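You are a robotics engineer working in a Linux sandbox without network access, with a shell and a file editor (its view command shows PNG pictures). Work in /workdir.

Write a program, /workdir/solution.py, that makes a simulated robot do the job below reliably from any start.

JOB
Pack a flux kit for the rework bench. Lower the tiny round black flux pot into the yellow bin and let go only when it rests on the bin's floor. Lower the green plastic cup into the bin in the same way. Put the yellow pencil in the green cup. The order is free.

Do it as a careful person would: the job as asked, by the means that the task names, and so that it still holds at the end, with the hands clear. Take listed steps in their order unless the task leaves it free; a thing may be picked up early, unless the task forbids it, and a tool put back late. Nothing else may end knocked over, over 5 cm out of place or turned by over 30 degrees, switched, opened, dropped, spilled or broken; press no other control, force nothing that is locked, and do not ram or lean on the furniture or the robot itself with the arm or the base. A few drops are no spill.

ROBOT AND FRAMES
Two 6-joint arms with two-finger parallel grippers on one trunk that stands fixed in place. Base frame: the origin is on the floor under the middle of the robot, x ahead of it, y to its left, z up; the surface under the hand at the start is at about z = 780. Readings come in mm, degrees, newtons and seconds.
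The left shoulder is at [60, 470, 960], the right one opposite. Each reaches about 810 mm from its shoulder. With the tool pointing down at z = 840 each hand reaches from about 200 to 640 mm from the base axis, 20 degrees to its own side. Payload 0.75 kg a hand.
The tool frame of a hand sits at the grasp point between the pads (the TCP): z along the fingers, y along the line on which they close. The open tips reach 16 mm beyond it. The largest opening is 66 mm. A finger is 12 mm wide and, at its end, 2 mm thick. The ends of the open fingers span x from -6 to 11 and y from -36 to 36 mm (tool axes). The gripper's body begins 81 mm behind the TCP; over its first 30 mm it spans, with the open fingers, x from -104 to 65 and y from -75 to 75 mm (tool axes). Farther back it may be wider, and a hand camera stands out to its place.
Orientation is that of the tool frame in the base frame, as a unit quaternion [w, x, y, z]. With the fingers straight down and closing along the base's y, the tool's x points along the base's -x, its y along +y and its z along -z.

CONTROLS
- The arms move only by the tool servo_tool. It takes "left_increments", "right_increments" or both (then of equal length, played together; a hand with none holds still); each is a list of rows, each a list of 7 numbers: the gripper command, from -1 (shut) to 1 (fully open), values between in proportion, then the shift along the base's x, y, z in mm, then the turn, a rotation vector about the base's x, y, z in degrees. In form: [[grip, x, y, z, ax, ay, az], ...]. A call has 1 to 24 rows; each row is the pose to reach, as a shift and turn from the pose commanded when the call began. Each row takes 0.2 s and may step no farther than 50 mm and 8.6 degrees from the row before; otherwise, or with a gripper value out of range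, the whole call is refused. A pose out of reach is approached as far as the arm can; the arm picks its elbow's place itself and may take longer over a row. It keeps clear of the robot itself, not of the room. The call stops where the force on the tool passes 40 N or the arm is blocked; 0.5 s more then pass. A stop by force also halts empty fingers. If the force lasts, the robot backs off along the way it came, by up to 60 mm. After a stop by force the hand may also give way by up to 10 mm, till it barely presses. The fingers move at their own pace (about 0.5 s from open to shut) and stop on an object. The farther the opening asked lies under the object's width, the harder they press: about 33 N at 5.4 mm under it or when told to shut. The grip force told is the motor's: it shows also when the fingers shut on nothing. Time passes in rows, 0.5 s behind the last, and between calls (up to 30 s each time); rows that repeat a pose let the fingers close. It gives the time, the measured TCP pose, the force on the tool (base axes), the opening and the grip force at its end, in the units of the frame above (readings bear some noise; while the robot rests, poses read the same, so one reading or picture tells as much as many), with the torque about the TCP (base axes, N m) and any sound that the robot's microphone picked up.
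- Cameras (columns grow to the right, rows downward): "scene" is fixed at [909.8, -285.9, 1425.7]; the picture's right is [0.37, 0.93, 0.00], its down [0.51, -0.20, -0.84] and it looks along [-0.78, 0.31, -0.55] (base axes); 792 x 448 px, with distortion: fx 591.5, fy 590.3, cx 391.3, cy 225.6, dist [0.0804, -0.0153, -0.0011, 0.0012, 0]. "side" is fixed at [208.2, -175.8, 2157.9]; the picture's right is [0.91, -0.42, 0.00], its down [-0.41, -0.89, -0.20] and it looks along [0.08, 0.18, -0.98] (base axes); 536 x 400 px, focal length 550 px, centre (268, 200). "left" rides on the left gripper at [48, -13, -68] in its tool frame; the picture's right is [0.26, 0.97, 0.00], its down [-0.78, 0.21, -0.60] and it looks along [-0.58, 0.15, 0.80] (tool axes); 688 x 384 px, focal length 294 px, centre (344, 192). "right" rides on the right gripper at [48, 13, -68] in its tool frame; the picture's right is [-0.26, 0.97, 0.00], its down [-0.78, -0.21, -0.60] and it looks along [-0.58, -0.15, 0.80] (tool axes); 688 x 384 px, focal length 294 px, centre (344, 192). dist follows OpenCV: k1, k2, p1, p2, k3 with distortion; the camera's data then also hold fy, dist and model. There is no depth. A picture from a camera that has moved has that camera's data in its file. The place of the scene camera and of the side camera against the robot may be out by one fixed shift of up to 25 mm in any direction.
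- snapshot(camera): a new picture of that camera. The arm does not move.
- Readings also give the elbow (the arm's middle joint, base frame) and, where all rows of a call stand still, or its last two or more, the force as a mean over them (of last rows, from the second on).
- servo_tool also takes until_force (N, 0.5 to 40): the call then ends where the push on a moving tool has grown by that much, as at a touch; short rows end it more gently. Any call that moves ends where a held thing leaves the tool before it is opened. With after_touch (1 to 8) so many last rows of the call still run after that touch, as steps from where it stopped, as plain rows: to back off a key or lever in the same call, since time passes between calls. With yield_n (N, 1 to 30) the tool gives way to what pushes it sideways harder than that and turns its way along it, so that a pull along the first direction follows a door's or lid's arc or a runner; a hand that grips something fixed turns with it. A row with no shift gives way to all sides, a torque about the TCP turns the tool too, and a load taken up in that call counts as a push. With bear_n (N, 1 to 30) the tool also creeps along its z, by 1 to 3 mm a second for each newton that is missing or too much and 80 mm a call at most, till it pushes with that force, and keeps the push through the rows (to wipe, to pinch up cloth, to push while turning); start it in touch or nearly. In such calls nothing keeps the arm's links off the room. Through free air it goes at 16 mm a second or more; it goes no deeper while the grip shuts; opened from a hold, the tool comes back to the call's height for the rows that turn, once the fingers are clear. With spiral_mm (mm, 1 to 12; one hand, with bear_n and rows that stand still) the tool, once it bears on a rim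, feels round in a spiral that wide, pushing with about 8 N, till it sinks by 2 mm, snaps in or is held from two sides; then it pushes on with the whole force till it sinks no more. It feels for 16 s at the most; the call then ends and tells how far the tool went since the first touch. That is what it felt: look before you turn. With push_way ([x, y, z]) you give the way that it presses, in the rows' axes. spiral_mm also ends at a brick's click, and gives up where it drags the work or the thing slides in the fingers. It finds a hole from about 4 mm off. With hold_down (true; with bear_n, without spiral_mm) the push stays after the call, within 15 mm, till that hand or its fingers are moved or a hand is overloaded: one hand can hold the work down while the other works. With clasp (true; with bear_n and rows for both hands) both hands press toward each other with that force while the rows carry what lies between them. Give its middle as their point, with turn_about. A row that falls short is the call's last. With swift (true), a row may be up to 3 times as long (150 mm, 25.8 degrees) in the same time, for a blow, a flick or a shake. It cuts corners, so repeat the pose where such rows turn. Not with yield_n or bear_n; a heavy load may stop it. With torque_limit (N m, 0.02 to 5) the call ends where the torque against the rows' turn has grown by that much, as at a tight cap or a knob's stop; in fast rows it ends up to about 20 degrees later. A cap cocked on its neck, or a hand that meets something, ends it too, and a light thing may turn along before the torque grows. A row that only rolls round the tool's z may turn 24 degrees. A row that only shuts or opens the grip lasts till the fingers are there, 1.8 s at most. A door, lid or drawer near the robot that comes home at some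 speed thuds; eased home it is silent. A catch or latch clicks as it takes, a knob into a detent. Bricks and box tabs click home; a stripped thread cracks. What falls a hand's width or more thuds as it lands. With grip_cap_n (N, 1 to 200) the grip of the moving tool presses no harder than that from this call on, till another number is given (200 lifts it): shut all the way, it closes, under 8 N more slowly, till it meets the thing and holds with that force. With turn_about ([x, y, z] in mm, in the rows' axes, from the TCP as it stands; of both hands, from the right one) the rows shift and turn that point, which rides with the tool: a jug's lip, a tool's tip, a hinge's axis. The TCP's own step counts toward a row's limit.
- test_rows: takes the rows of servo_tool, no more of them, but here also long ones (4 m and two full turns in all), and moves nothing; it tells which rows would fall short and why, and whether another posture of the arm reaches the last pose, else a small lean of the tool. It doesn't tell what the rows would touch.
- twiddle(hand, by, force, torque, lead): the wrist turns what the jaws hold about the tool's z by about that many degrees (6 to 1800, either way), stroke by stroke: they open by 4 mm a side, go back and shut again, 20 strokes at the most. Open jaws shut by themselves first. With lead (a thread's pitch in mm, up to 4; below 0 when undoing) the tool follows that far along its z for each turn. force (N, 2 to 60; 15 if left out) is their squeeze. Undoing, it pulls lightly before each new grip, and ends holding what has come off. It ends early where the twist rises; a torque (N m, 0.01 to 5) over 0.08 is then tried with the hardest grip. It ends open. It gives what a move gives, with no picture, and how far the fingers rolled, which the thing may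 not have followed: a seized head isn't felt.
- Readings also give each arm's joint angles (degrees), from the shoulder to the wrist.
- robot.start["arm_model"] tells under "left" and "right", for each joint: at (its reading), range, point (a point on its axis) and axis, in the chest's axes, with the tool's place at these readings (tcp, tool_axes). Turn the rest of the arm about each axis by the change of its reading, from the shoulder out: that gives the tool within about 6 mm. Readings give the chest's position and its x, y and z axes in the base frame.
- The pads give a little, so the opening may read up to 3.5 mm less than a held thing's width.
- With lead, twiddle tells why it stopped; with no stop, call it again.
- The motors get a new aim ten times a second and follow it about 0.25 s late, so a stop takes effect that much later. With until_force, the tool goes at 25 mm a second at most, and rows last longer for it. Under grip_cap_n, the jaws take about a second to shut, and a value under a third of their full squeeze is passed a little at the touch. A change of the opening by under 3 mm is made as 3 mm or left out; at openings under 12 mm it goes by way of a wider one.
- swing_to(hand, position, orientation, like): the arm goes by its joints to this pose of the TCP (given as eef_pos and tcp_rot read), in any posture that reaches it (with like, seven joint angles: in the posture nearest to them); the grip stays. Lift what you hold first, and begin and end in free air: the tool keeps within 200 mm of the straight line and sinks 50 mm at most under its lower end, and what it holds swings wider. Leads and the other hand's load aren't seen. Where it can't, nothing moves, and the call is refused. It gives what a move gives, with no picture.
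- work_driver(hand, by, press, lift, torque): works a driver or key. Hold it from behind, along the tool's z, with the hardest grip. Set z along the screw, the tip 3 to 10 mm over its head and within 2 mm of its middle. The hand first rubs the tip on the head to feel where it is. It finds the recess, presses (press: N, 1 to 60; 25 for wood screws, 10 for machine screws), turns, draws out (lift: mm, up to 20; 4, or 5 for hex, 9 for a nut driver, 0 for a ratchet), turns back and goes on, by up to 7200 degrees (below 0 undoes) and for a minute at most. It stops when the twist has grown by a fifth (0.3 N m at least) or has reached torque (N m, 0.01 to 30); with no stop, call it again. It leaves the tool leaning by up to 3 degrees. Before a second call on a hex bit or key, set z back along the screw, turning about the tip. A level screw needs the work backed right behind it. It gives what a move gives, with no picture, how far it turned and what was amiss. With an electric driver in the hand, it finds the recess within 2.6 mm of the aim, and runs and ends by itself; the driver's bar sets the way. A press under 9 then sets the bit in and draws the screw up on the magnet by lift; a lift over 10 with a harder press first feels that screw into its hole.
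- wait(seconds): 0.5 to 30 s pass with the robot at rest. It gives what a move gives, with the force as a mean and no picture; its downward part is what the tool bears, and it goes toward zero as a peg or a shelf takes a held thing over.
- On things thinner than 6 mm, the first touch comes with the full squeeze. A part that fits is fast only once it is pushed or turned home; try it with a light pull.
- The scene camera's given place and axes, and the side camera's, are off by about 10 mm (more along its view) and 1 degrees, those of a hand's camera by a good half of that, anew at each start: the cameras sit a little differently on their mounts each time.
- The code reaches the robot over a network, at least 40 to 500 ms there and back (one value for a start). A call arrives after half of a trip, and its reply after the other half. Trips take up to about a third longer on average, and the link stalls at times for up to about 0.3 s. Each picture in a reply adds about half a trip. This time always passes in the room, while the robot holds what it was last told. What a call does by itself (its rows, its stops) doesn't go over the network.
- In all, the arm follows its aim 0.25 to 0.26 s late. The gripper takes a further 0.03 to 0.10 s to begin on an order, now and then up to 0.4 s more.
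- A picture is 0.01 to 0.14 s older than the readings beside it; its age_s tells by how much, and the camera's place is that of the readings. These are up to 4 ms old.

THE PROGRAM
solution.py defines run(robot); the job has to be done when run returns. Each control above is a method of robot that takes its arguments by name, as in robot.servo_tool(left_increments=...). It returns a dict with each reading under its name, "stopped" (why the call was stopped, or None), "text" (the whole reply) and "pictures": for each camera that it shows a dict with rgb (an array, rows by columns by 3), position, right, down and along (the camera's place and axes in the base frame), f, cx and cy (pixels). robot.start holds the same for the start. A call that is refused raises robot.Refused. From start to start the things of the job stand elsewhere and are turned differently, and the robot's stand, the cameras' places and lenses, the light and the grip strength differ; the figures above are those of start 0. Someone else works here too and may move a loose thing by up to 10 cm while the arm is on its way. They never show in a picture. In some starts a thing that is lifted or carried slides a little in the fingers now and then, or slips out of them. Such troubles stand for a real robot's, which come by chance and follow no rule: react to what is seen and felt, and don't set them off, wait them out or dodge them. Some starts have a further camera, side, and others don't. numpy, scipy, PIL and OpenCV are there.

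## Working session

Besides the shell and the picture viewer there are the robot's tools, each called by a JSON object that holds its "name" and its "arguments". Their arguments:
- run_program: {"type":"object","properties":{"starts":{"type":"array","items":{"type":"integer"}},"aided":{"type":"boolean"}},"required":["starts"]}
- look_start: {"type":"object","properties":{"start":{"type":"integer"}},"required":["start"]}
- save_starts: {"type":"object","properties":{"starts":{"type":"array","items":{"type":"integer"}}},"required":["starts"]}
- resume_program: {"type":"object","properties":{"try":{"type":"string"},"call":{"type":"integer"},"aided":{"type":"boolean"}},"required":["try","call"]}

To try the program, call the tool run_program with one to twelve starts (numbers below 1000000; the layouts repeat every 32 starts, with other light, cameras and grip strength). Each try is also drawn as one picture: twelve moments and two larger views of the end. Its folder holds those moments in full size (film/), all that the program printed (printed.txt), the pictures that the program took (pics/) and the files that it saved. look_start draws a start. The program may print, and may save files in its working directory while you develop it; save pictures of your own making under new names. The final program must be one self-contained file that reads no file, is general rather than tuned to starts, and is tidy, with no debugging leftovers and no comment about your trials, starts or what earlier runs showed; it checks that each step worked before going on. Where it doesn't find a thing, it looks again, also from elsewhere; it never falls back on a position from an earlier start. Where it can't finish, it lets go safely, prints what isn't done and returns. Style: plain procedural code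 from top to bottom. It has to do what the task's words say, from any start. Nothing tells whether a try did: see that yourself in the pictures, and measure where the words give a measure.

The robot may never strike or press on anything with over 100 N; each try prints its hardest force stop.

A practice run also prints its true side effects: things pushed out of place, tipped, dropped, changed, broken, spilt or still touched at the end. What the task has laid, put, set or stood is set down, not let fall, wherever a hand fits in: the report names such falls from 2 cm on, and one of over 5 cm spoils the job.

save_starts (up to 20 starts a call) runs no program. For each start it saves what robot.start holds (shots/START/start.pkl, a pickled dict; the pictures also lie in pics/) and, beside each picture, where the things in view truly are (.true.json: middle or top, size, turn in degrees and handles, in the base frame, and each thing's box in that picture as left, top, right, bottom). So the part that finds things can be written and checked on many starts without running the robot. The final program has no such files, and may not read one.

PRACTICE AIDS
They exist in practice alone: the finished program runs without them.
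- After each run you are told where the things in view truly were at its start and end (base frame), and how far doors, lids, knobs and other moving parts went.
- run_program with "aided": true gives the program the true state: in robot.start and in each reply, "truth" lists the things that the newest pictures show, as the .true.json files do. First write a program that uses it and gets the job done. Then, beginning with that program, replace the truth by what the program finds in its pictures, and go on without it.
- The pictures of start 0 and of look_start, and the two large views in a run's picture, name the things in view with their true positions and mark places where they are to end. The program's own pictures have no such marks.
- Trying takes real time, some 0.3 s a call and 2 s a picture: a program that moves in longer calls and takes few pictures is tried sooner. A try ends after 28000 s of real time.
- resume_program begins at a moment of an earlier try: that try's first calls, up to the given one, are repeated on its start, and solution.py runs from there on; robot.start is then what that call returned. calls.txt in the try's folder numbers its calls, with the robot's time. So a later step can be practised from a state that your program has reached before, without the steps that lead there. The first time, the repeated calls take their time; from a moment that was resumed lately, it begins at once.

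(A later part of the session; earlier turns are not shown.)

View /workdir/v/a.png

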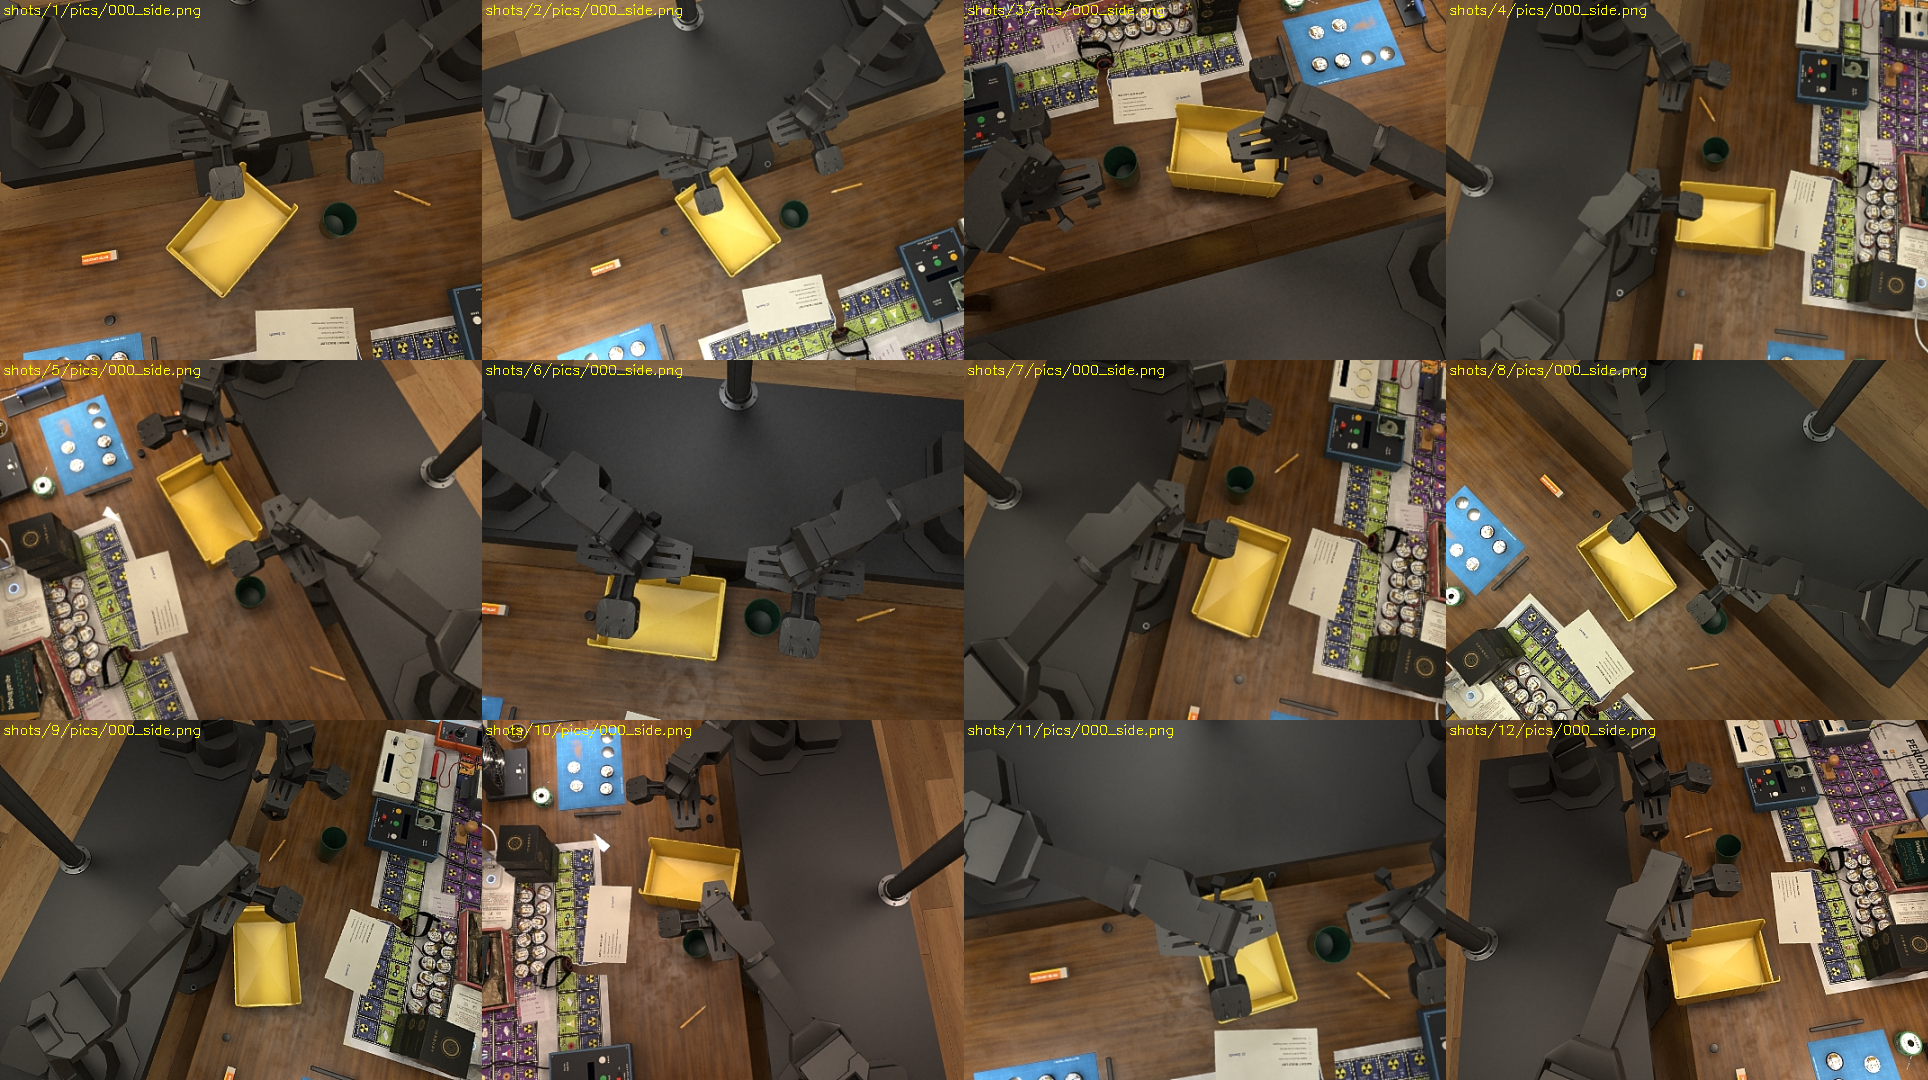

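View /workdir/v/b.png

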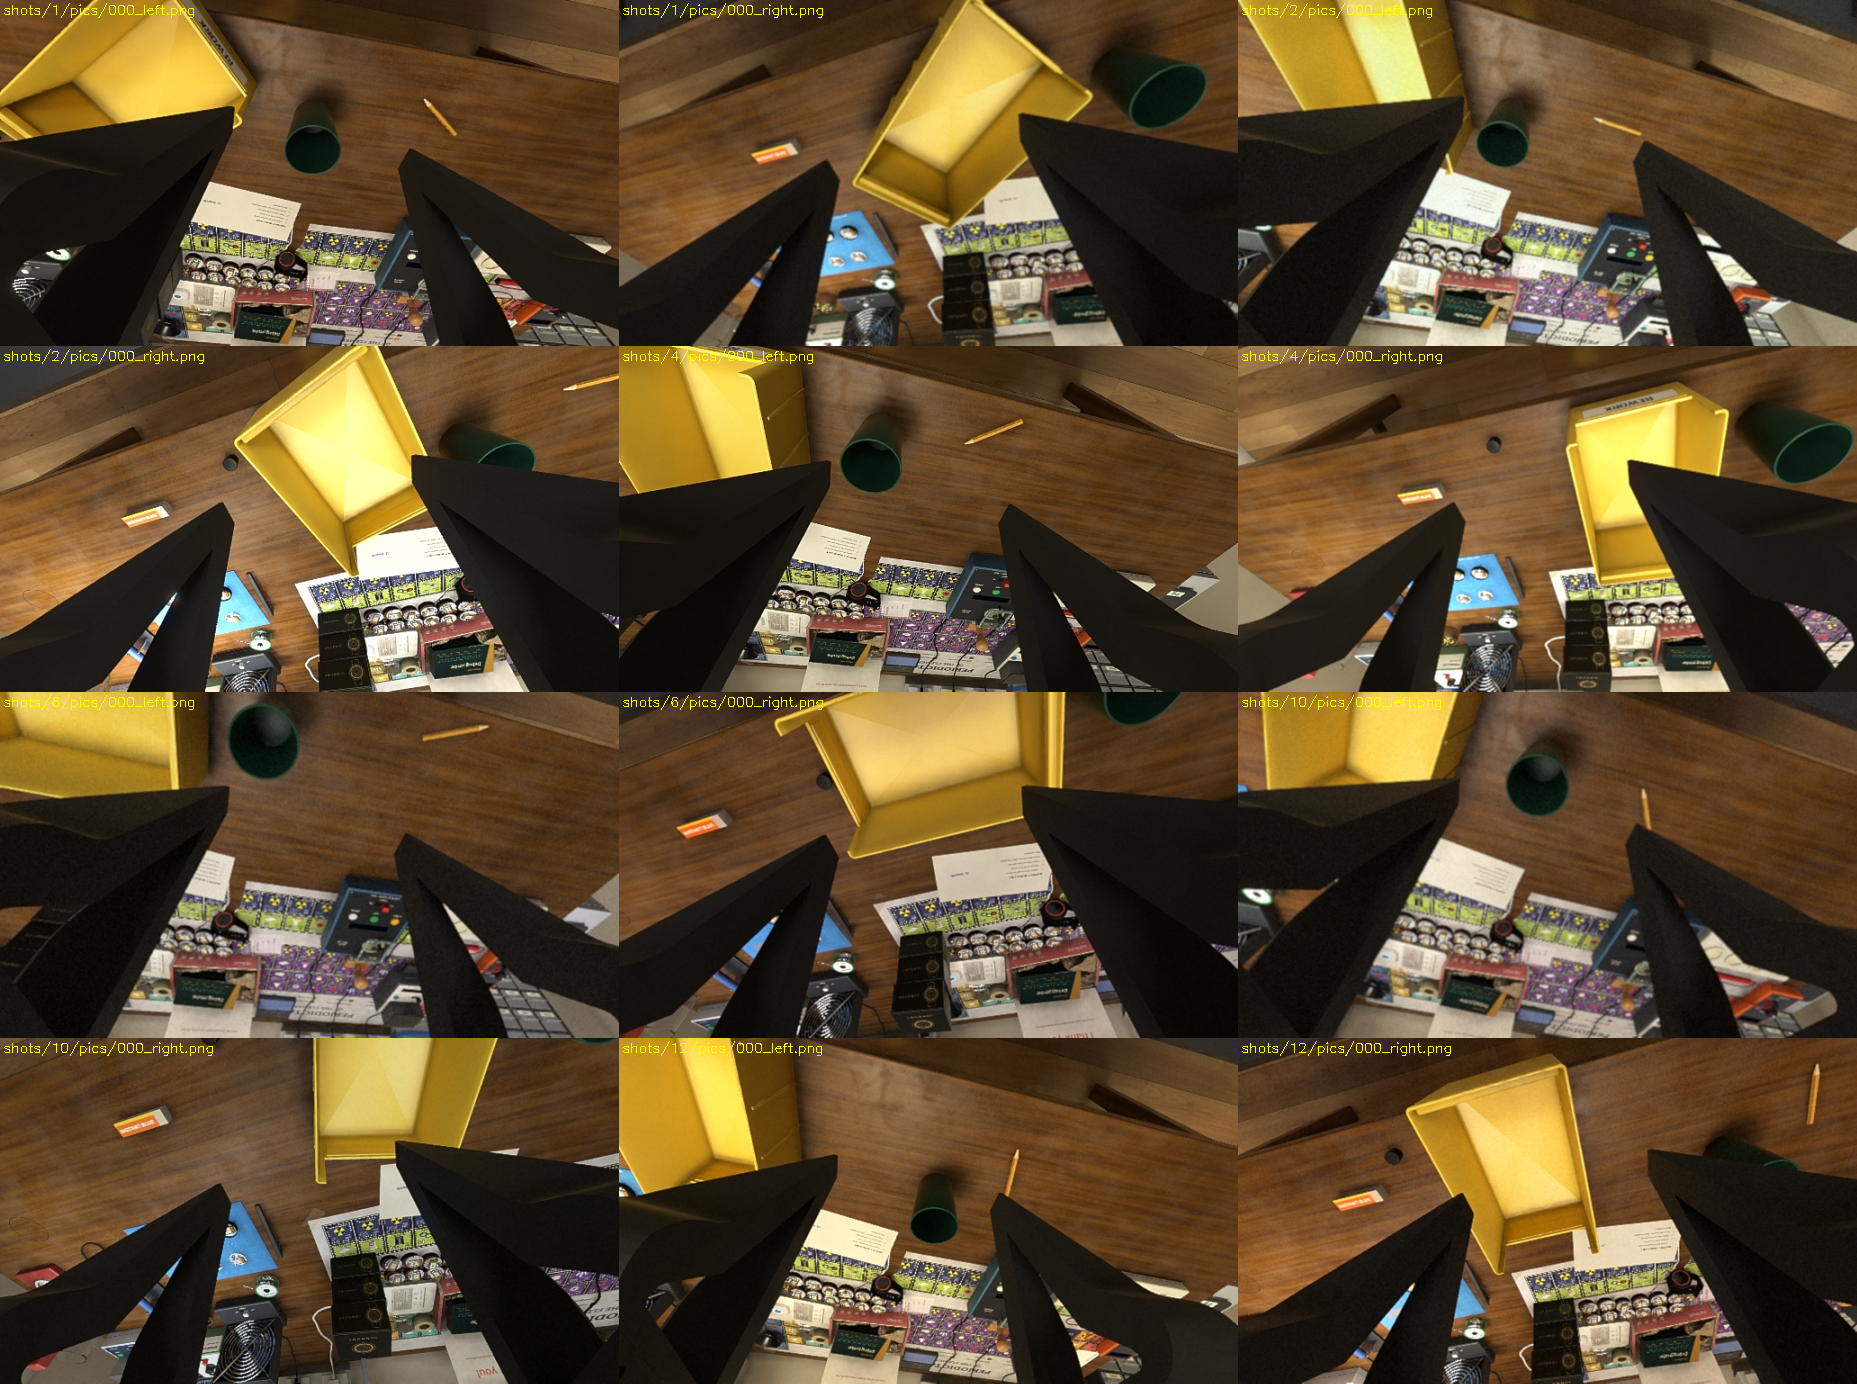

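```bash
cd /workdir; cat > camerr.py <<'E'
import json,pickle,os,numpy as np
from scipy.optimize import least_squares
from scipy.spatial.transform import Rotation as Ro
def pts(t):
    c=np.array(t['centre']);s=np.array(t['size'])/2
    R=Ro.from_euler('z',t['yaw'],degrees=True).as_matrix()
    return c+np.array([[a,b,d] for a in(-1,1) for b in(-1,1) for d in(-1,1)])*s@R.T
for s in range(8):
    st=pickle.load(open(f'shots/{s}/start.pkl','rb'))
    for cam in ['left','right']:
        p=st['pictures'][cam]; T=json.load(open(f'shots/{s}/pics/000_{cam}.true.json'))['things']
        Rc=np.array([p['right'],p['down'],p['along']])
        out=[]
        for t in T:
            if 'box' not in t: continue
            if t['name'] in('flux pot','pencil','glue box') or 'button' in t['name']:
                q=Rc@(np.array(t['centre'])-p['position']); uv=p['f']*q[:2]/q[2]+[p['cx'],p['cy']]
                b=t['box']; out.append((t['name'][-12:],np.round(uv).tolist(),np.round([(b[0]+b[2])/2-uv[0],(b[1]+b[3])/2-uv[1]],1).tolist()))
        print(s,cam,p['f'],p['cx'],p['cy'],out)
E
python3 camerr.py; python3 - <<'E'
import pickle,numpy as np
from scipy.spatial.transform import Rotation as Ro
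for s in range(6):
    st=pickle.load(open(f'/workdir/shots/{s}/start.pkl','rb'))
    for h in ['left','right']:
        p=st['pictures'][h]; q=st[h+'_tcp_rot']; R=Ro.from_quat(q[1:]+q[:1]).as_matrix()
        print(s,h,np.round(R.T@(p['position']-st[h+'_eef_pos']),1),np.round(R.T@p['right'],3),np.round(R.T@p['down'],3),np.round(R.T@p['along'],3),p['f'])
E
```

```text
0 left 294.3 344.0 192.0 [('erase button', [398.0, 228.0], [1.0, 9.6]), (' test button', [424.0, 233.0], [0.7, 10.6]), ('flash button', [449.0, 238.0], [0.5, 11.2])]
0 right 294.3 344.0 192.0 [('flux pot', [201.0, 114.0], [11.2, 28.2]), ('glue box', [127.0, 124.0], [15.9, 30.0])]
1 left 294.3 344.0 192.0 [('pencil', [472.0, 132.0], [17.3, -1.8])]
1 right 294.3 344.0 192.0 [('glue box', [168.0, 166.0], [7.1, 1.7])]
2 left 294.3 344.0 192.0 [('pencil', [415.0, 134.0], [6.4, 5.9])]
2 right 294.3 344.0 192.0 [('flux pot', [261.0, 111.0], [-5.0, 18.3]), ('pencil', [678.0, 43.0], [-22.2, -3.2]), ('glue box', [165.0, 164.0], [-1.1, 22.1])]
3 left 294.3 344.0 192.0 [('pencil', [490.0, 64.0], [-4.2, 8.6])]
3 right 294.3 344.0 192.0 [('flux pot', [233.0, 68.0], [-19.9, 2.7]), ('glue box', [175.0, 128.0], [-17.4, 4.6])]
4 left 294.3 344.0 192.0 [('pencil', [412.0, 112.0], [3.5, -16.4])]
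4 right 294.3 344.0 192.0 [('flux pot', [281.0, 127.0], [3.6, -17.1]), ('glue box', [202.0, 185.0], [1.6, -20.9])]
5 left 294.3 344.0 192.0 [('pencil', [535.0, 65.0], [9.5, 19.1])]
5 right 294.3 344.0 192.0 [('flux pot', [231.0, 176.0], [32.2, -14.1]), ('glue box', [152.0, 95.0], [38.8, -13.6])]
6 left 294.3 344.0 192.0 [('pencil', [510.0, 65.0], [-4.9, -19.4]), ('erase button', [389.0, 262.0], [3.0, -12.9])]
6 right 294.3 344.0 192.0 [('flux pot', [239.0, 100.0], [-10.3, -1.6])]
7 left 294.3 344.0 192.0 [('flux pot', [-10.0, 96.0], [21.1, 11.7]), ('pencil', [411.0, 195.0], [4.1, 5.0])]
7 right 294.3 344.0 192.0 [('flux pot', [273.0, 181.0], [-5.2, 9.9]), ('pencil', [651.0, 105.0], [-15.8, 9.2])]
0 left [ 47.7 -13.  -67.3] [ 0.256  0.967 -0.   ] [-0.775  0.205 -0.598] [-0.578  0.153  0.802] 294.3
0 right [ 46.8  12.7 -67.7] [-0.256  0.967 -0.001] [-0.776 -0.206 -0.597] [-0.577 -0.152  0.802] 294.3
1 left [ 47.3 -12.9 -67.1] [ 0.254  0.967 -0.   ] [-0.776  0.204 -0.597] [-0.578  0.152  0.802] 294.3
1 right [ 48.   13.7 -67.9] [-0.257  0.966  0.001] [-0.775 -0.206 -0.598] [-0.578 -0.155  0.802] 294.3
2 left [ 48.  -12.  -66.9] [0.255 0.967 0.001] [-0.775  0.205 -0.597] [-0.578  0.152  0.802] 294.3
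2 right [ 47.   11.5 -67.3] [-0.258  0.966 -0.   ] [-0.775 -0.207 -0.598] [-0.578 -0.154  0.802] 294.3
3 left [ 47.8 -12.  -66.8] [0.256 0.967 0.   ] [-0.776  0.205 -0.597] [-0.577  0.152  0.803] 294.3
3 right [ 47.7  11.2 -67.2] [-0.257  0.966  0.001] [-0.776 -0.206 -0.596] [-0.576 -0.154  0.803] 294.3
4 left [ 46.8 -12.2 -66.9] [0.256 0.967 0.   ] [-0.776  0.205 -0.596] [-0.577  0.152  0.803] 294.3
4 right [ 48.8  13.  -67.3] [-0.256  0.967  0.001] [-0.777 -0.205 -0.596] [-0.576 -0.153  0.803] 294.3
5 left [ 47.  -12.7 -67.2] [0.257 0.966 0.001] [-0.774  0.207 -0.598] [-0.578  0.153  0.801] 294.3
5 right [ 49.8  13.8 -66.3] [-0.256  0.967  0.   ] [-0.774 -0.205 -0.599] [-0.579 -0.153  0.801] 294.3
```

```bash
cd /workdir; cat > solution.py <<'E'
import numpy as np, pickle, time
from scipy.spatial.transform import Rotation as Ro
LOG=[]
def rot(r,h):
    q=r[h+'_tcp_rot']; return Ro.from_quat([q[1],q[2],q[3],q[0]])
def keep(tag,r):
    d={k:v for k,v in r.items() if k!='pictures'}
    d['pictures']={c:{a:b for a,b in p.items()} for c,p in r.get('pictures',{}).items()}
    LOG.append((tag,d))
    return r
def run(robot):
    r=robot.start; keep('start',r)
    state={'r':r}
    def go(h,p,R,g,n=None,**kw):
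        r=state['r']
        d=np.array(p)-r[h+'_eef_pos']; w=(R*rot(r,h).inv()).as_rotvec(degrees=True)
        n=n or int(max(1,np.ceil(np.linalg.norm(d)/35),np.ceil(np.linalg.norm(w)/7)))
        rows=[[g,*(d*k/n),*(w*k/n)] for k in range(1,n+1)]
        r=robot.servo_tool(**{h+'_increments':[[float(x) for x in a] for a in rows]},**kw)
        state['r']=keep('go',r)
        print(h,'want',np.round(p),'err',np.round(np.array(r[h+'_eef_pos'])-p,1),'rot',np.round((rot(r,h)*R.inv()).as_rotvec(degrees=True),1),'F',r[h+'_contact_force'],r['stopped'],list(r['pictures']),'t',r['time'])
        return r
    D=Ro.from_quat([0,1,0,0])
    Z=lambda a:Ro.from_euler('z',a,degrees=True)
    r=go('right',[330,-250,1050],D,1)
    print(r['text']); print(r.keys())
    r=go('right',[330,-250,1050],D,1)
    r=go('right',[330,-250,1050],D,1)
    s=keep('snap',robot.snapshot(camera='right')); print(s['text']); print(s.keys(), s.get('truth'))
    for p in ([400,-250,1050],[400,-150,1050],[330,-150,1000],[330,-260,950],[330,-260,880]):
        go('right',p,D,1); go('right',p,D,1)
        keep('snap',robot.snapshot(camera='right'))
    go('right',[350,-260,1050],D,1)
    for a in (45,90,-45):
        go('right',[350,-260,1050],Z(a)*D,1); go('right',[350,-260,1050],Z(a)*D,1)
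        keep('snap',robot.snapshot(camera='right'))
    go('right',[350,-260,1050],D,1)
    for g in (0,-0.5,-1):
        go('right',[350,-260,1050],D,g,n=3)
        s=keep('snap',robot.snapshot(camera='right')); print(g,s['right_finger_gap'],s['right_grasp_force'])
    print(robot.test_rows(right_increments=[[1,300,500,-200,0,0,0]])['text'])
    pickle.dump(LOG,open('log.pkl','wb'))
E
```

```text
(no output)
```

{"name": "run_program", "arguments": {"starts": [0], "aided": true}}

```text
start 0: the program crashed; ended at 44 s after 32 calls; force stops 0; side effects: none; picture: runs/002_start0/film.png
truly, at the start (base frame, mm): flux pot middle [332.0, -262.0, 789.0], turned -106.0 degrees; parts bin middle [364.0, -55.0, 843.0], turned 159.0 degrees; plastic cup middle [385.0, 213.0, 833.0], turned 149.0 degrees; pencil middle [253.0, 332.0, 784.0], turned -85.0 degrees; test jig power switch middle [545.0, 441.0, 827.0], slid to 0.0 (shut 0.0, open 12.0); test jig erase button middle [584.0, 391.0, 821.0], slid to -0.0 (shut 0.0, open 2.0); test jig test button middle [584.0, 435.0, 821.0], slid to -0.0 (shut 0.0, open 2.0); build list middle [560.0, 43.0, 780.0], its own corners [[518.0, 155.0, 780.0], [489.0, -53.0, 780.0], [603.0, -69.0, 780.0], [632.0, 139.0, 780.0]], 100% lying open; glue box middle [320.0, -368.0, 789.0], turned -90.0 degrees; test jig flash button middle [584.0, 479.0, 821.0], slid to -0.0 (shut 0.0, open 2.0); wristwatch middle [671.0, 148.0, 802.0], turned -90.0 degrees; test jig middle [615.0, 435.0, 809.0], turned -90.0 degrees
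truly, at the end (base frame, mm): flux pot middle [332.0, -262.0, 789.0], turned -106.0 degrees; parts bin middle [364.0, -55.0, 843.0], turned 159.0 degrees; plastic cup middle [385.0, 213.0, 833.0], turned 149.0 degrees; pencil middle [253.0, 332.0, 784.0], turned -85.0 degrees; glue box middle [320.0, -368.0, 789.0], turned -90.0 degrees; circuit board middle [540.0, -350.0, 790.0], turned -90.0 degrees; open watch head middle [540.0, -350.0, 789.0], turned -90.0 degrees; antistatic brush middle [569.0, -275.0, 786.0], turned 0.0 degrees; circuit board middle [535.0, -405.0, 790.0], turned -55.0 degrees; open watch head middle [535.0, -405.0, 789.0], turned -90.0 degrees; case back middle [530.0, -470.0, 785.0], turned -90.0 degrees; test jig power switch middle [545.0, 441.0, 827.0], slid to 0.0 (shut 0.0, open 12.0); soldering mat middle [585.0, -425.0, 782.0], turned -90.0 degrees; test jig erase button middle [584.0, 391.0, 821.0], slid to -0.0 (shut 0.0, open 2.0); circuit board middle [625.0, -370.0, 787.0], turned -90.0 degrees; smudged case back middle [530.0, -518.0, 785.0], turned -90.0 degrees
truly, parts that move: test jig power switch slides from 0 (shut) to 12 (open) mm: 0 at the start, 0 to 0 on the way, 0 at the end; test jig erase button slides from 0 (shut) to 2 (open) mm: -0 at the start, -0 to -0 on the way, -0 at the end; test jig test button slides from 0 (shut) to 2 (open) mm: -0 at the start, -0 to -0 on the way, -0 at the end; test jig flash button slides from 0 (shut) to 2 (open) mm: -0 at the start, -0 to -0 on the way, -0 at the end; top gift box lid turns from 0 (shut) to 150 (open) degrees: -0 at the start, -0 to -0 on the way, -0 at the end
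 791.0]}]
right want [ 400 -250 1050] err [-5.9 -1.4  4.7] rot [ 0.6 -0.8  0.2] F [-13.2, -8.3, -6.3] None [] t 6.5
right want [ 400 -250 1050] err [-0.3  0.8  1.6] rot [ 0.2 -0.1  0. ] F [-14.2, -8.4, -7.9] None [] t 7.7
right want [ 400 -150 1050] err [ 0.5 -2.5 -0.6] rot [ 0.  -0.1 -0.2] F [-15.0, -14.4, -9.7] None [] t 9.9
right want [ 400 -150 1050] err [2.  0.8 0.7] rot [-0.2  0.2 -0.2] F [-16.2, -15.5, -10.0] None [] t 11.1
right want [ 330 -150 1000] err [  2.3   2.1 -13.8] rot [-1.3  1.1  0.2] F [13.5, 14.8, 2.4] None [] t 13.5
right want [ 330 -150 1000] err [ 0.5  0.3 -1.6] rot [-0.2 -0.2  0.2] F [10.1, 9.7, -0.4] None [] t 14.6
right want [ 330 -260  950] err [-0.4  0.6  9.5] rot [ 0.8 -0.1  0.1] F [11.8, 10.6, 1.3] None [] t 17.0
right want [ 330 -260  950] err [-0.7 -1.6  4.7] rot [ 0.7 -0.5 -0.5] F [8.7, 4.9, 4.0] None [] t 18.2
right want [ 330 -260  880] err [-1.9  0.   8. ] rot [ 0.5 -0.8  0.1] F [2.9, -0.5, 6.3] None [] t 20.4
right want [ 330 -260  880] err [-2.5 -1.2 -3. ] rot [-0.1  0.2  0.2] F [-5.3, -2.8, 3.5] None [] t 21.5
right want [ 350 -260 1050] err [  0.7   2.1 -16.1] rot [-1.1  1.9  0.1] F [0.6, 1.0, -8.5] None [] t 24.1
right want [ 350 -260 1050] err [2.8 0.9 1.8] rot [ 1.1  1.3 -0.4] F [0.1, 0.0, -7.9] None [] t 26.5
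right want [ 350 -260 1050] err [ 2.6 -0.5  4.6] rot [ 0.7 -0.2  0. ] F [14.1, 9.3, 6.5] None [] t 27.6
right want [ 350 -260 1050] err [-0.9  1.2  2.6] rot [ 0.9  0.4 -0.2] F [10.9, 6.5, 6.3] None [] t 30.7
right want [ 350 -260 1050] err [ 0.3 -1.1  1.6] rot [ 0.1 -0.1  0.3] F [6.6, 2.6, 2.7] None [] t 31.8
right want [ 350 -260 1050] err [-5.  -2.3  3. ] rot [-1.9  0.5  0.4] F [-9.6, -8.3, -6.5] None [] t 37.4
right want [ 350 -260 1050] err [0.3 1.3 1.7] rot [ 0.   0.  -0.3] F [-6.3, -3.6, 0.4] None [] t 38.6
right want [ 350 -260 1050] err [2.1 0.5 0. ] rot [ 0.3  0.3 -0.1] F [3.8, 3.3, 5.8] None [] t 41.8
right want [ 350 -260 1050] err [ 0.6 -0.3 -2.8] rot [ 0.1  0.6 -0.1] F [6.9, 2.9, 3.7] None [] t 43.4
Traceback (most recent call last):
  File "solution.py", line 40, in run
    s=keep('snap',robot.snapshot(camera='right')); print(g,s['right_finger_gap'],s['right_grasp_force'])
                                                           ~^^^^^^^^^^^^^^^^^^^^
KeyError: 'right_finger_gap'
```

```bash
cd /workdir; ls runs/002_start0 runs/002_start0/pics | head -60; head -c 2500 runs/002_start0/printed.txt; echo; head -8 runs/002_start0/calls.txt | cut -c1-300
```

```text
runs/002_start0:
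calls.txt
film
film.png
pics
printed.txt
solution.py

runs/002_start0/pics:
000_left.json
000_left.png
000_right.json
000_right.png
000_scene.json
000_scene.png
000_side.json
000_side.png
004_right.json
004_right.png
008_right.json
008_right.png
011_right.json
011_right.png
015_right.json
015_right.png
018_right.json
018_right.png
022_right.json
022_right.png
027_right.json
027_right.png
031_right.json
031_right.png
035_right.json
035_right.png
039_right.json
039_right.png
right want [ 330 -250 1050] err [ 2.5  1.6 -1.6] rot [-0.2  0.8  0. ] F [12.0, 11.1, 5.3] None [] t 2.0
time: 2.0
left_eef_pos: [344.2, 237.6, 1091.9]
left_tcp_rot: [-0.004, 0.001, 1.0, 0.003]
left_contact_force: [2.7, -2.3, 5.2]
left_ft_torque: [0.2, 0.07, 0.04]
left_finger_gap: 65.9
left_grasp_force: 0.0
left_joint angles: [39.2, 2.2, 0.0, 81.2, 0.1, 97.1, 39.1]
left_elbow: [115.0, 425.1, 1257.1]
right_eef_pos: [332.5, -248.4, 1048.4]
right_tcp_rot: [-0.007, 0.0, 1.0, -0.002]
right_contact_force: [12.0, 11.1, 5.3]
right_ft_torque: [-0.23, 0.16, 0.01]
right_finger_gap: 65.9
right_grasp_force: 0.1
right_joint angles: [38.9, -1.0, 0.0, 93.4, 0.4, 88.4, 38.9]
right_elbow: [102.1, -436.2, 1260.8]
right joints allow a turn about the tool's z of: [130.0, -210.0]
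chest position: [-0.1, 0.0, 960.2]
chest axes: [[1.0, 0.0, 0.0], [0.0, 1.0, 0.0], [0.0, 0.0, 1.0]]
dict_keys(['stopped', 'text', 'time', 'left_eef_pos', 'left_tcp_rot', 'left_contact_force', 'left_ft_torque', 'left_finger_gap', 'left_grasp_force', 'left_joint angles', 'left_elbow', 'right_eef_pos', 'right_tcp_rot', 'right_contact_force', 'right_ft_torque', 'right_finger_gap', 'right_grasp_force', 'right_joint angles', 'right_elbow', "right joints allow a turn about the tool's z of", 'chest position', 'chest axes', 'truth', 'pictures'])
right want [ 330 -250 1050] err [ 0.6 -1.9  0.1] rot [0.3 0.2 0. ] F [13.1, 9.3, 5.8] None [] t 3.1
right want [ 330 -250 1050] err [-0.5 -0.9 -0.1] rot [-0.1 -0.2  0. ] F [13.5, 9.7, 5.2] None [] t 4.3
taken
dict_keys(['stopped', 'text', 'taken', 'truth', 'pictures']) [{'name': 'flux pot', 'centre': [332.0, -262.0, 789.0], 'size': [21.0, 21.0, 18.0], 'yaw': -106.0, 'tilt': 0, 'foot_top_z': [780.0, 798.0]}, {'name': 'parts bin', 'centre': [364.0, -55.0, 843.0], 'size': [150.0, 235.0, 125.0], 'yaw': 159.0, 'tilt': 0, 'foot_top_z': [780.0, 905.0], 'handles': [[404.0, 52.0, 845.0]]}, {'name': 'plastic cup', 'centre': [385.0, 213.0, 833.0], 'size': [70.0, 68.0, 105.0], 'yaw': 149.0, 'tilt': 0, 'foot_top_z': [780.0, 885.0]}, {'name': 'pencil', 'centre': [253.0, 332.0, 784.0], 'size': [88.0, 8.0, 7.0], 'yaw': -85.0, 'tilt': 0, 'foot_top_z': [780.0, 787.0]}, {'name': 'glue box', 'centre': [320.0, -368.0, 789.0], 'size': [18.0, 20.0, 75.0], 'yaw': -90.0, 'tilt': 90, 'foot_top_z': [780.0, 798.0]}, {'name': 'circuit board', 'centre': [540.0, -350.0, 790.0], 'size': [35.0, 35.0, 8.0], 'yaw': -90.0, 'tilt': 0, 'foot_top_z': [786.0, 794.0]}, {'name': 'open watch head', 'centre': [540.
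1 2.0 s servo_tool
2 3.1 s servo_tool
3 4.3 s servo_tool
4 4.7 s snapshot
5 6.5 s servo_tool
6 7.7 s servo_tool
7 8.1 s snapshot
8 9.9 s servo_tool
```

View /workdir/v/a.png

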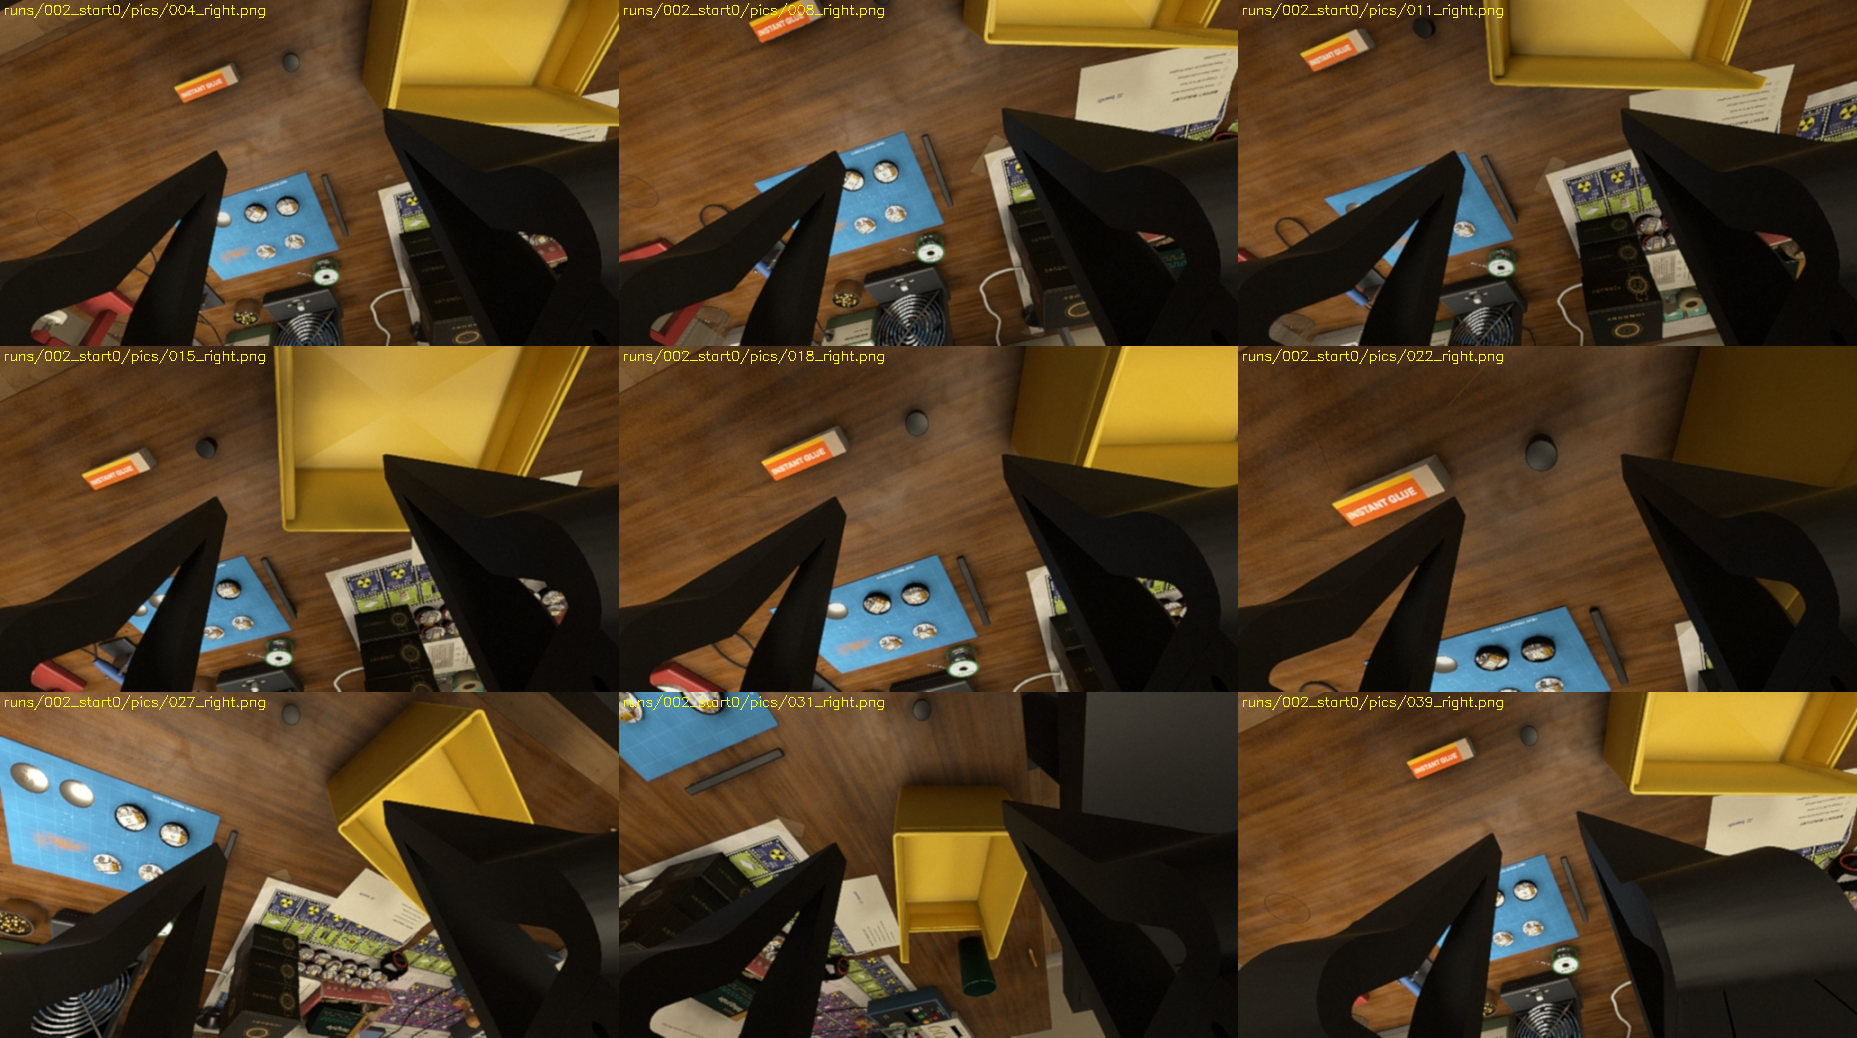

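View /workdir/runs/002_start0/film.png

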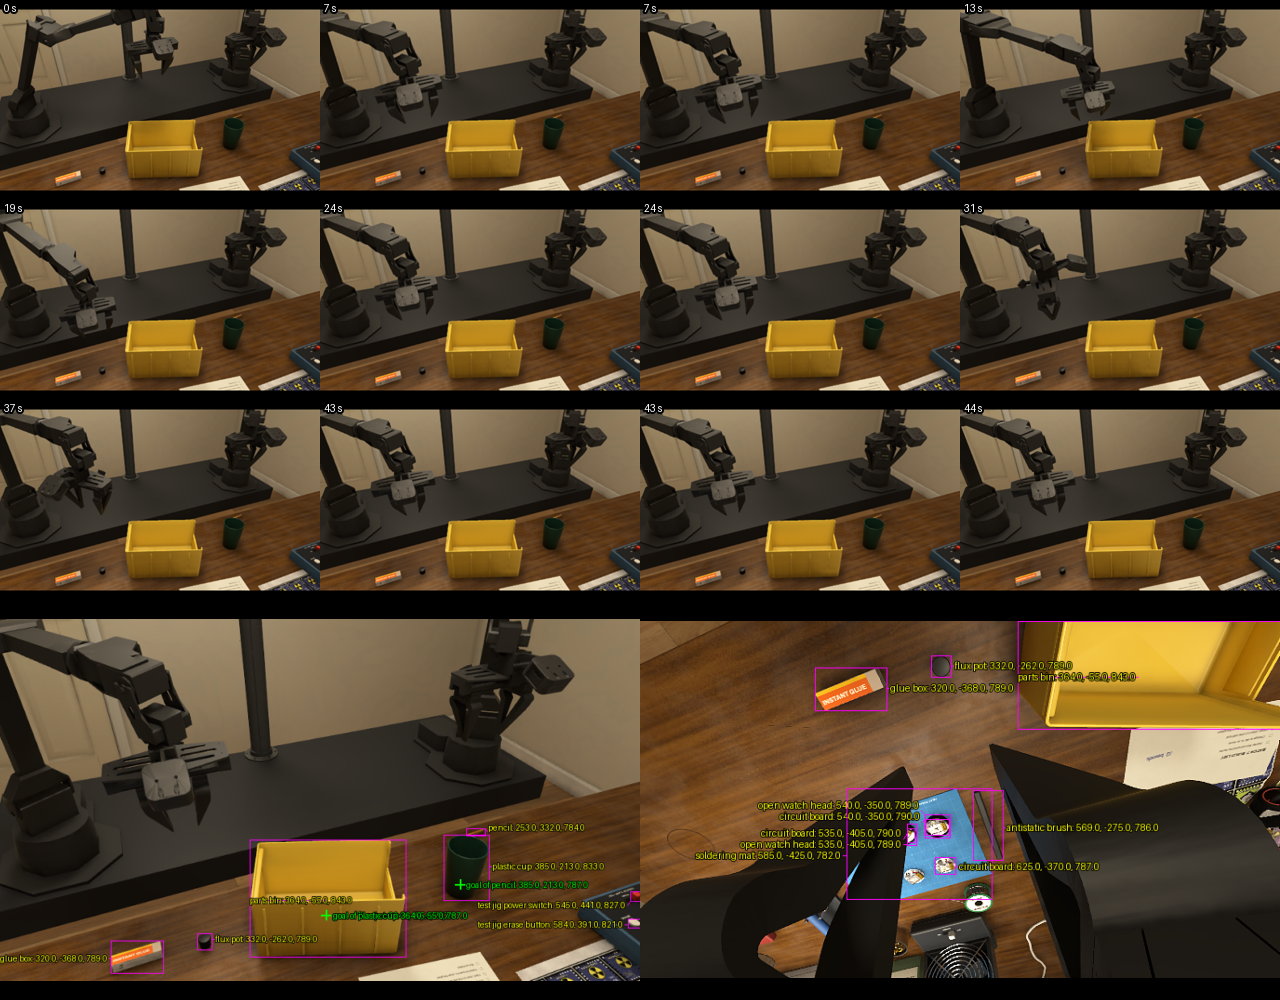

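```bash
cd /workdir; python3 - <<'E'
import pickle
for s in (10,11):
    st=pickle.load(open(f'shots/{s}/start.pkl','rb'))
    print({k:v for k,v in st['pictures']['scene'].items() if k!='rgb'})
E
cat > head.py <<'E'
import numpy as np, pickle, time
from scipy.spatial.transform import Rotation as Ro
LOG=[]
S={}
D=Ro.from_quat([0,1,0,0])
Z=lambda a:Ro.from_euler('z',a,degrees=True)
Y=lambda a:Ro.from_euler('y',a,degrees=True)
X=lambda a:Ro.from_euler('x',a,degrees=True)
def rot(r,h):
    q=r[h+'_tcp_rot']; return Ro.from_quat([q[1],q[2],q[3],q[0]])
def keep(tag,r,**kw):
    d={k:v for k,v in r.items() if k not in('pictures',)}
    d['pictures']={c:{a:b for a,b in p.items()} for c,p in r.get('pictures',{}).items()}
    d.update(kw)
    LOG.append((tag,d))
    return r
def go(h,p,R,g,n=None,**kw):
    r=S['r']
    d=np.array(p)-r[h+'_eef_pos']; w=(R*rot(r,h).inv()).as_rotvec(degrees=True)
    n=n or int(max(1,np.ceil(np.linalg.norm(d)/35),np.ceil(np.linalg.norm(w)/7.5)))
    rows=[[float(x) for x in [g,*(d*k/n),*(w*k/n)]] for k in range(1,n+1)]
    r=S['robot'].servo_tool(**{h+'_increments':rows},**kw)
    S['r']=keep('go',r,hand=h,rows=rows)
    print(h,'want',np.round(p),'err',np.round(np.array(r[h+'_eef_pos'])-p,1),'rot',np.round((rot(r,h)*R.inv()).as_rotvec(degrees=True),1),'F',r[h+'_contact_force'],r['stopped'],'gap',r[h+'_finger_gap'],'t',r['time'])
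    return r
def snap(c):
    return keep('snap',S['robot'].snapshot(camera=c),reading={k:v for k,v in S['r'].items() if k not in('pictures','truth','text')})
def run(robot):
    S['robot']=robot; S['r']=keep('start',robot.start)
    try: main(robot)
    finally: pickle.dump(LOG,open('log.pkl','wb'))
E
cat head.py > solution.py; cat >> solution.py <<'E'
def main(robot):
    rng=np.random.default_rng(1)
    go('left',[250,400,1100],D,1)
    tgt=np.array([400,-220,780.])
    for k in range(36):
        yaw=[0,30,60,90,120,90,60,30,0,-30,-60,-30][k%12]+rng.uniform(-10,10)
        R=Z(yaw)*Y(rng.uniform(-20,25))*X(rng.uniform(-12,12))*D
        look=R.apply([-0.35,-0.1,0.93])
        z=rng.uniform(1010,1130)
        p=tgt+rng.uniform(-60,60,3)*[1,1,0]-look*(z-780)/-look[2]
        p[0]=max(p[0],230)
        go('right',p,R,1)
        if k%2: go('right',p,R,1)
        snap('right')
        if k%4==0: snap('scene')
E
```

```text
{'position': array([ 908.3,   62.8, 1399.1]), 'right': array([-0.1054,  0.9944,  0.    ]), 'down': array([ 0.5343,  0.0567, -0.8434]), 'along': array([-0.8387, -0.0889, -0.5373]), 'f': 542.6, 'cx': 391.3, 'cy': 225.6, 'fy': 541.5, 'dist': array([ 0.0804, -0.0153, -0.0011,  0.0012,  0.    ]), 'model': 'radial', 'age_s': 0.134}
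{'position': array([ 945.6, -138.8, 1396.7]), 'right': array([0.1779, 0.984 , 0.    ]), 'down': array([ 0.5264, -0.0952, -0.8449]), 'along': array([-0.8314,  0.1503, -0.5349]), 'f': 566.8, 'cx': 391.3, 'cy': 225.6, 'fy': 565.7, 'dist': array([ 0.0804, -0.0153, -0.0011,  0.0012,  0.    ]), 'model': 'radial', 'age_s': 0.06}
```

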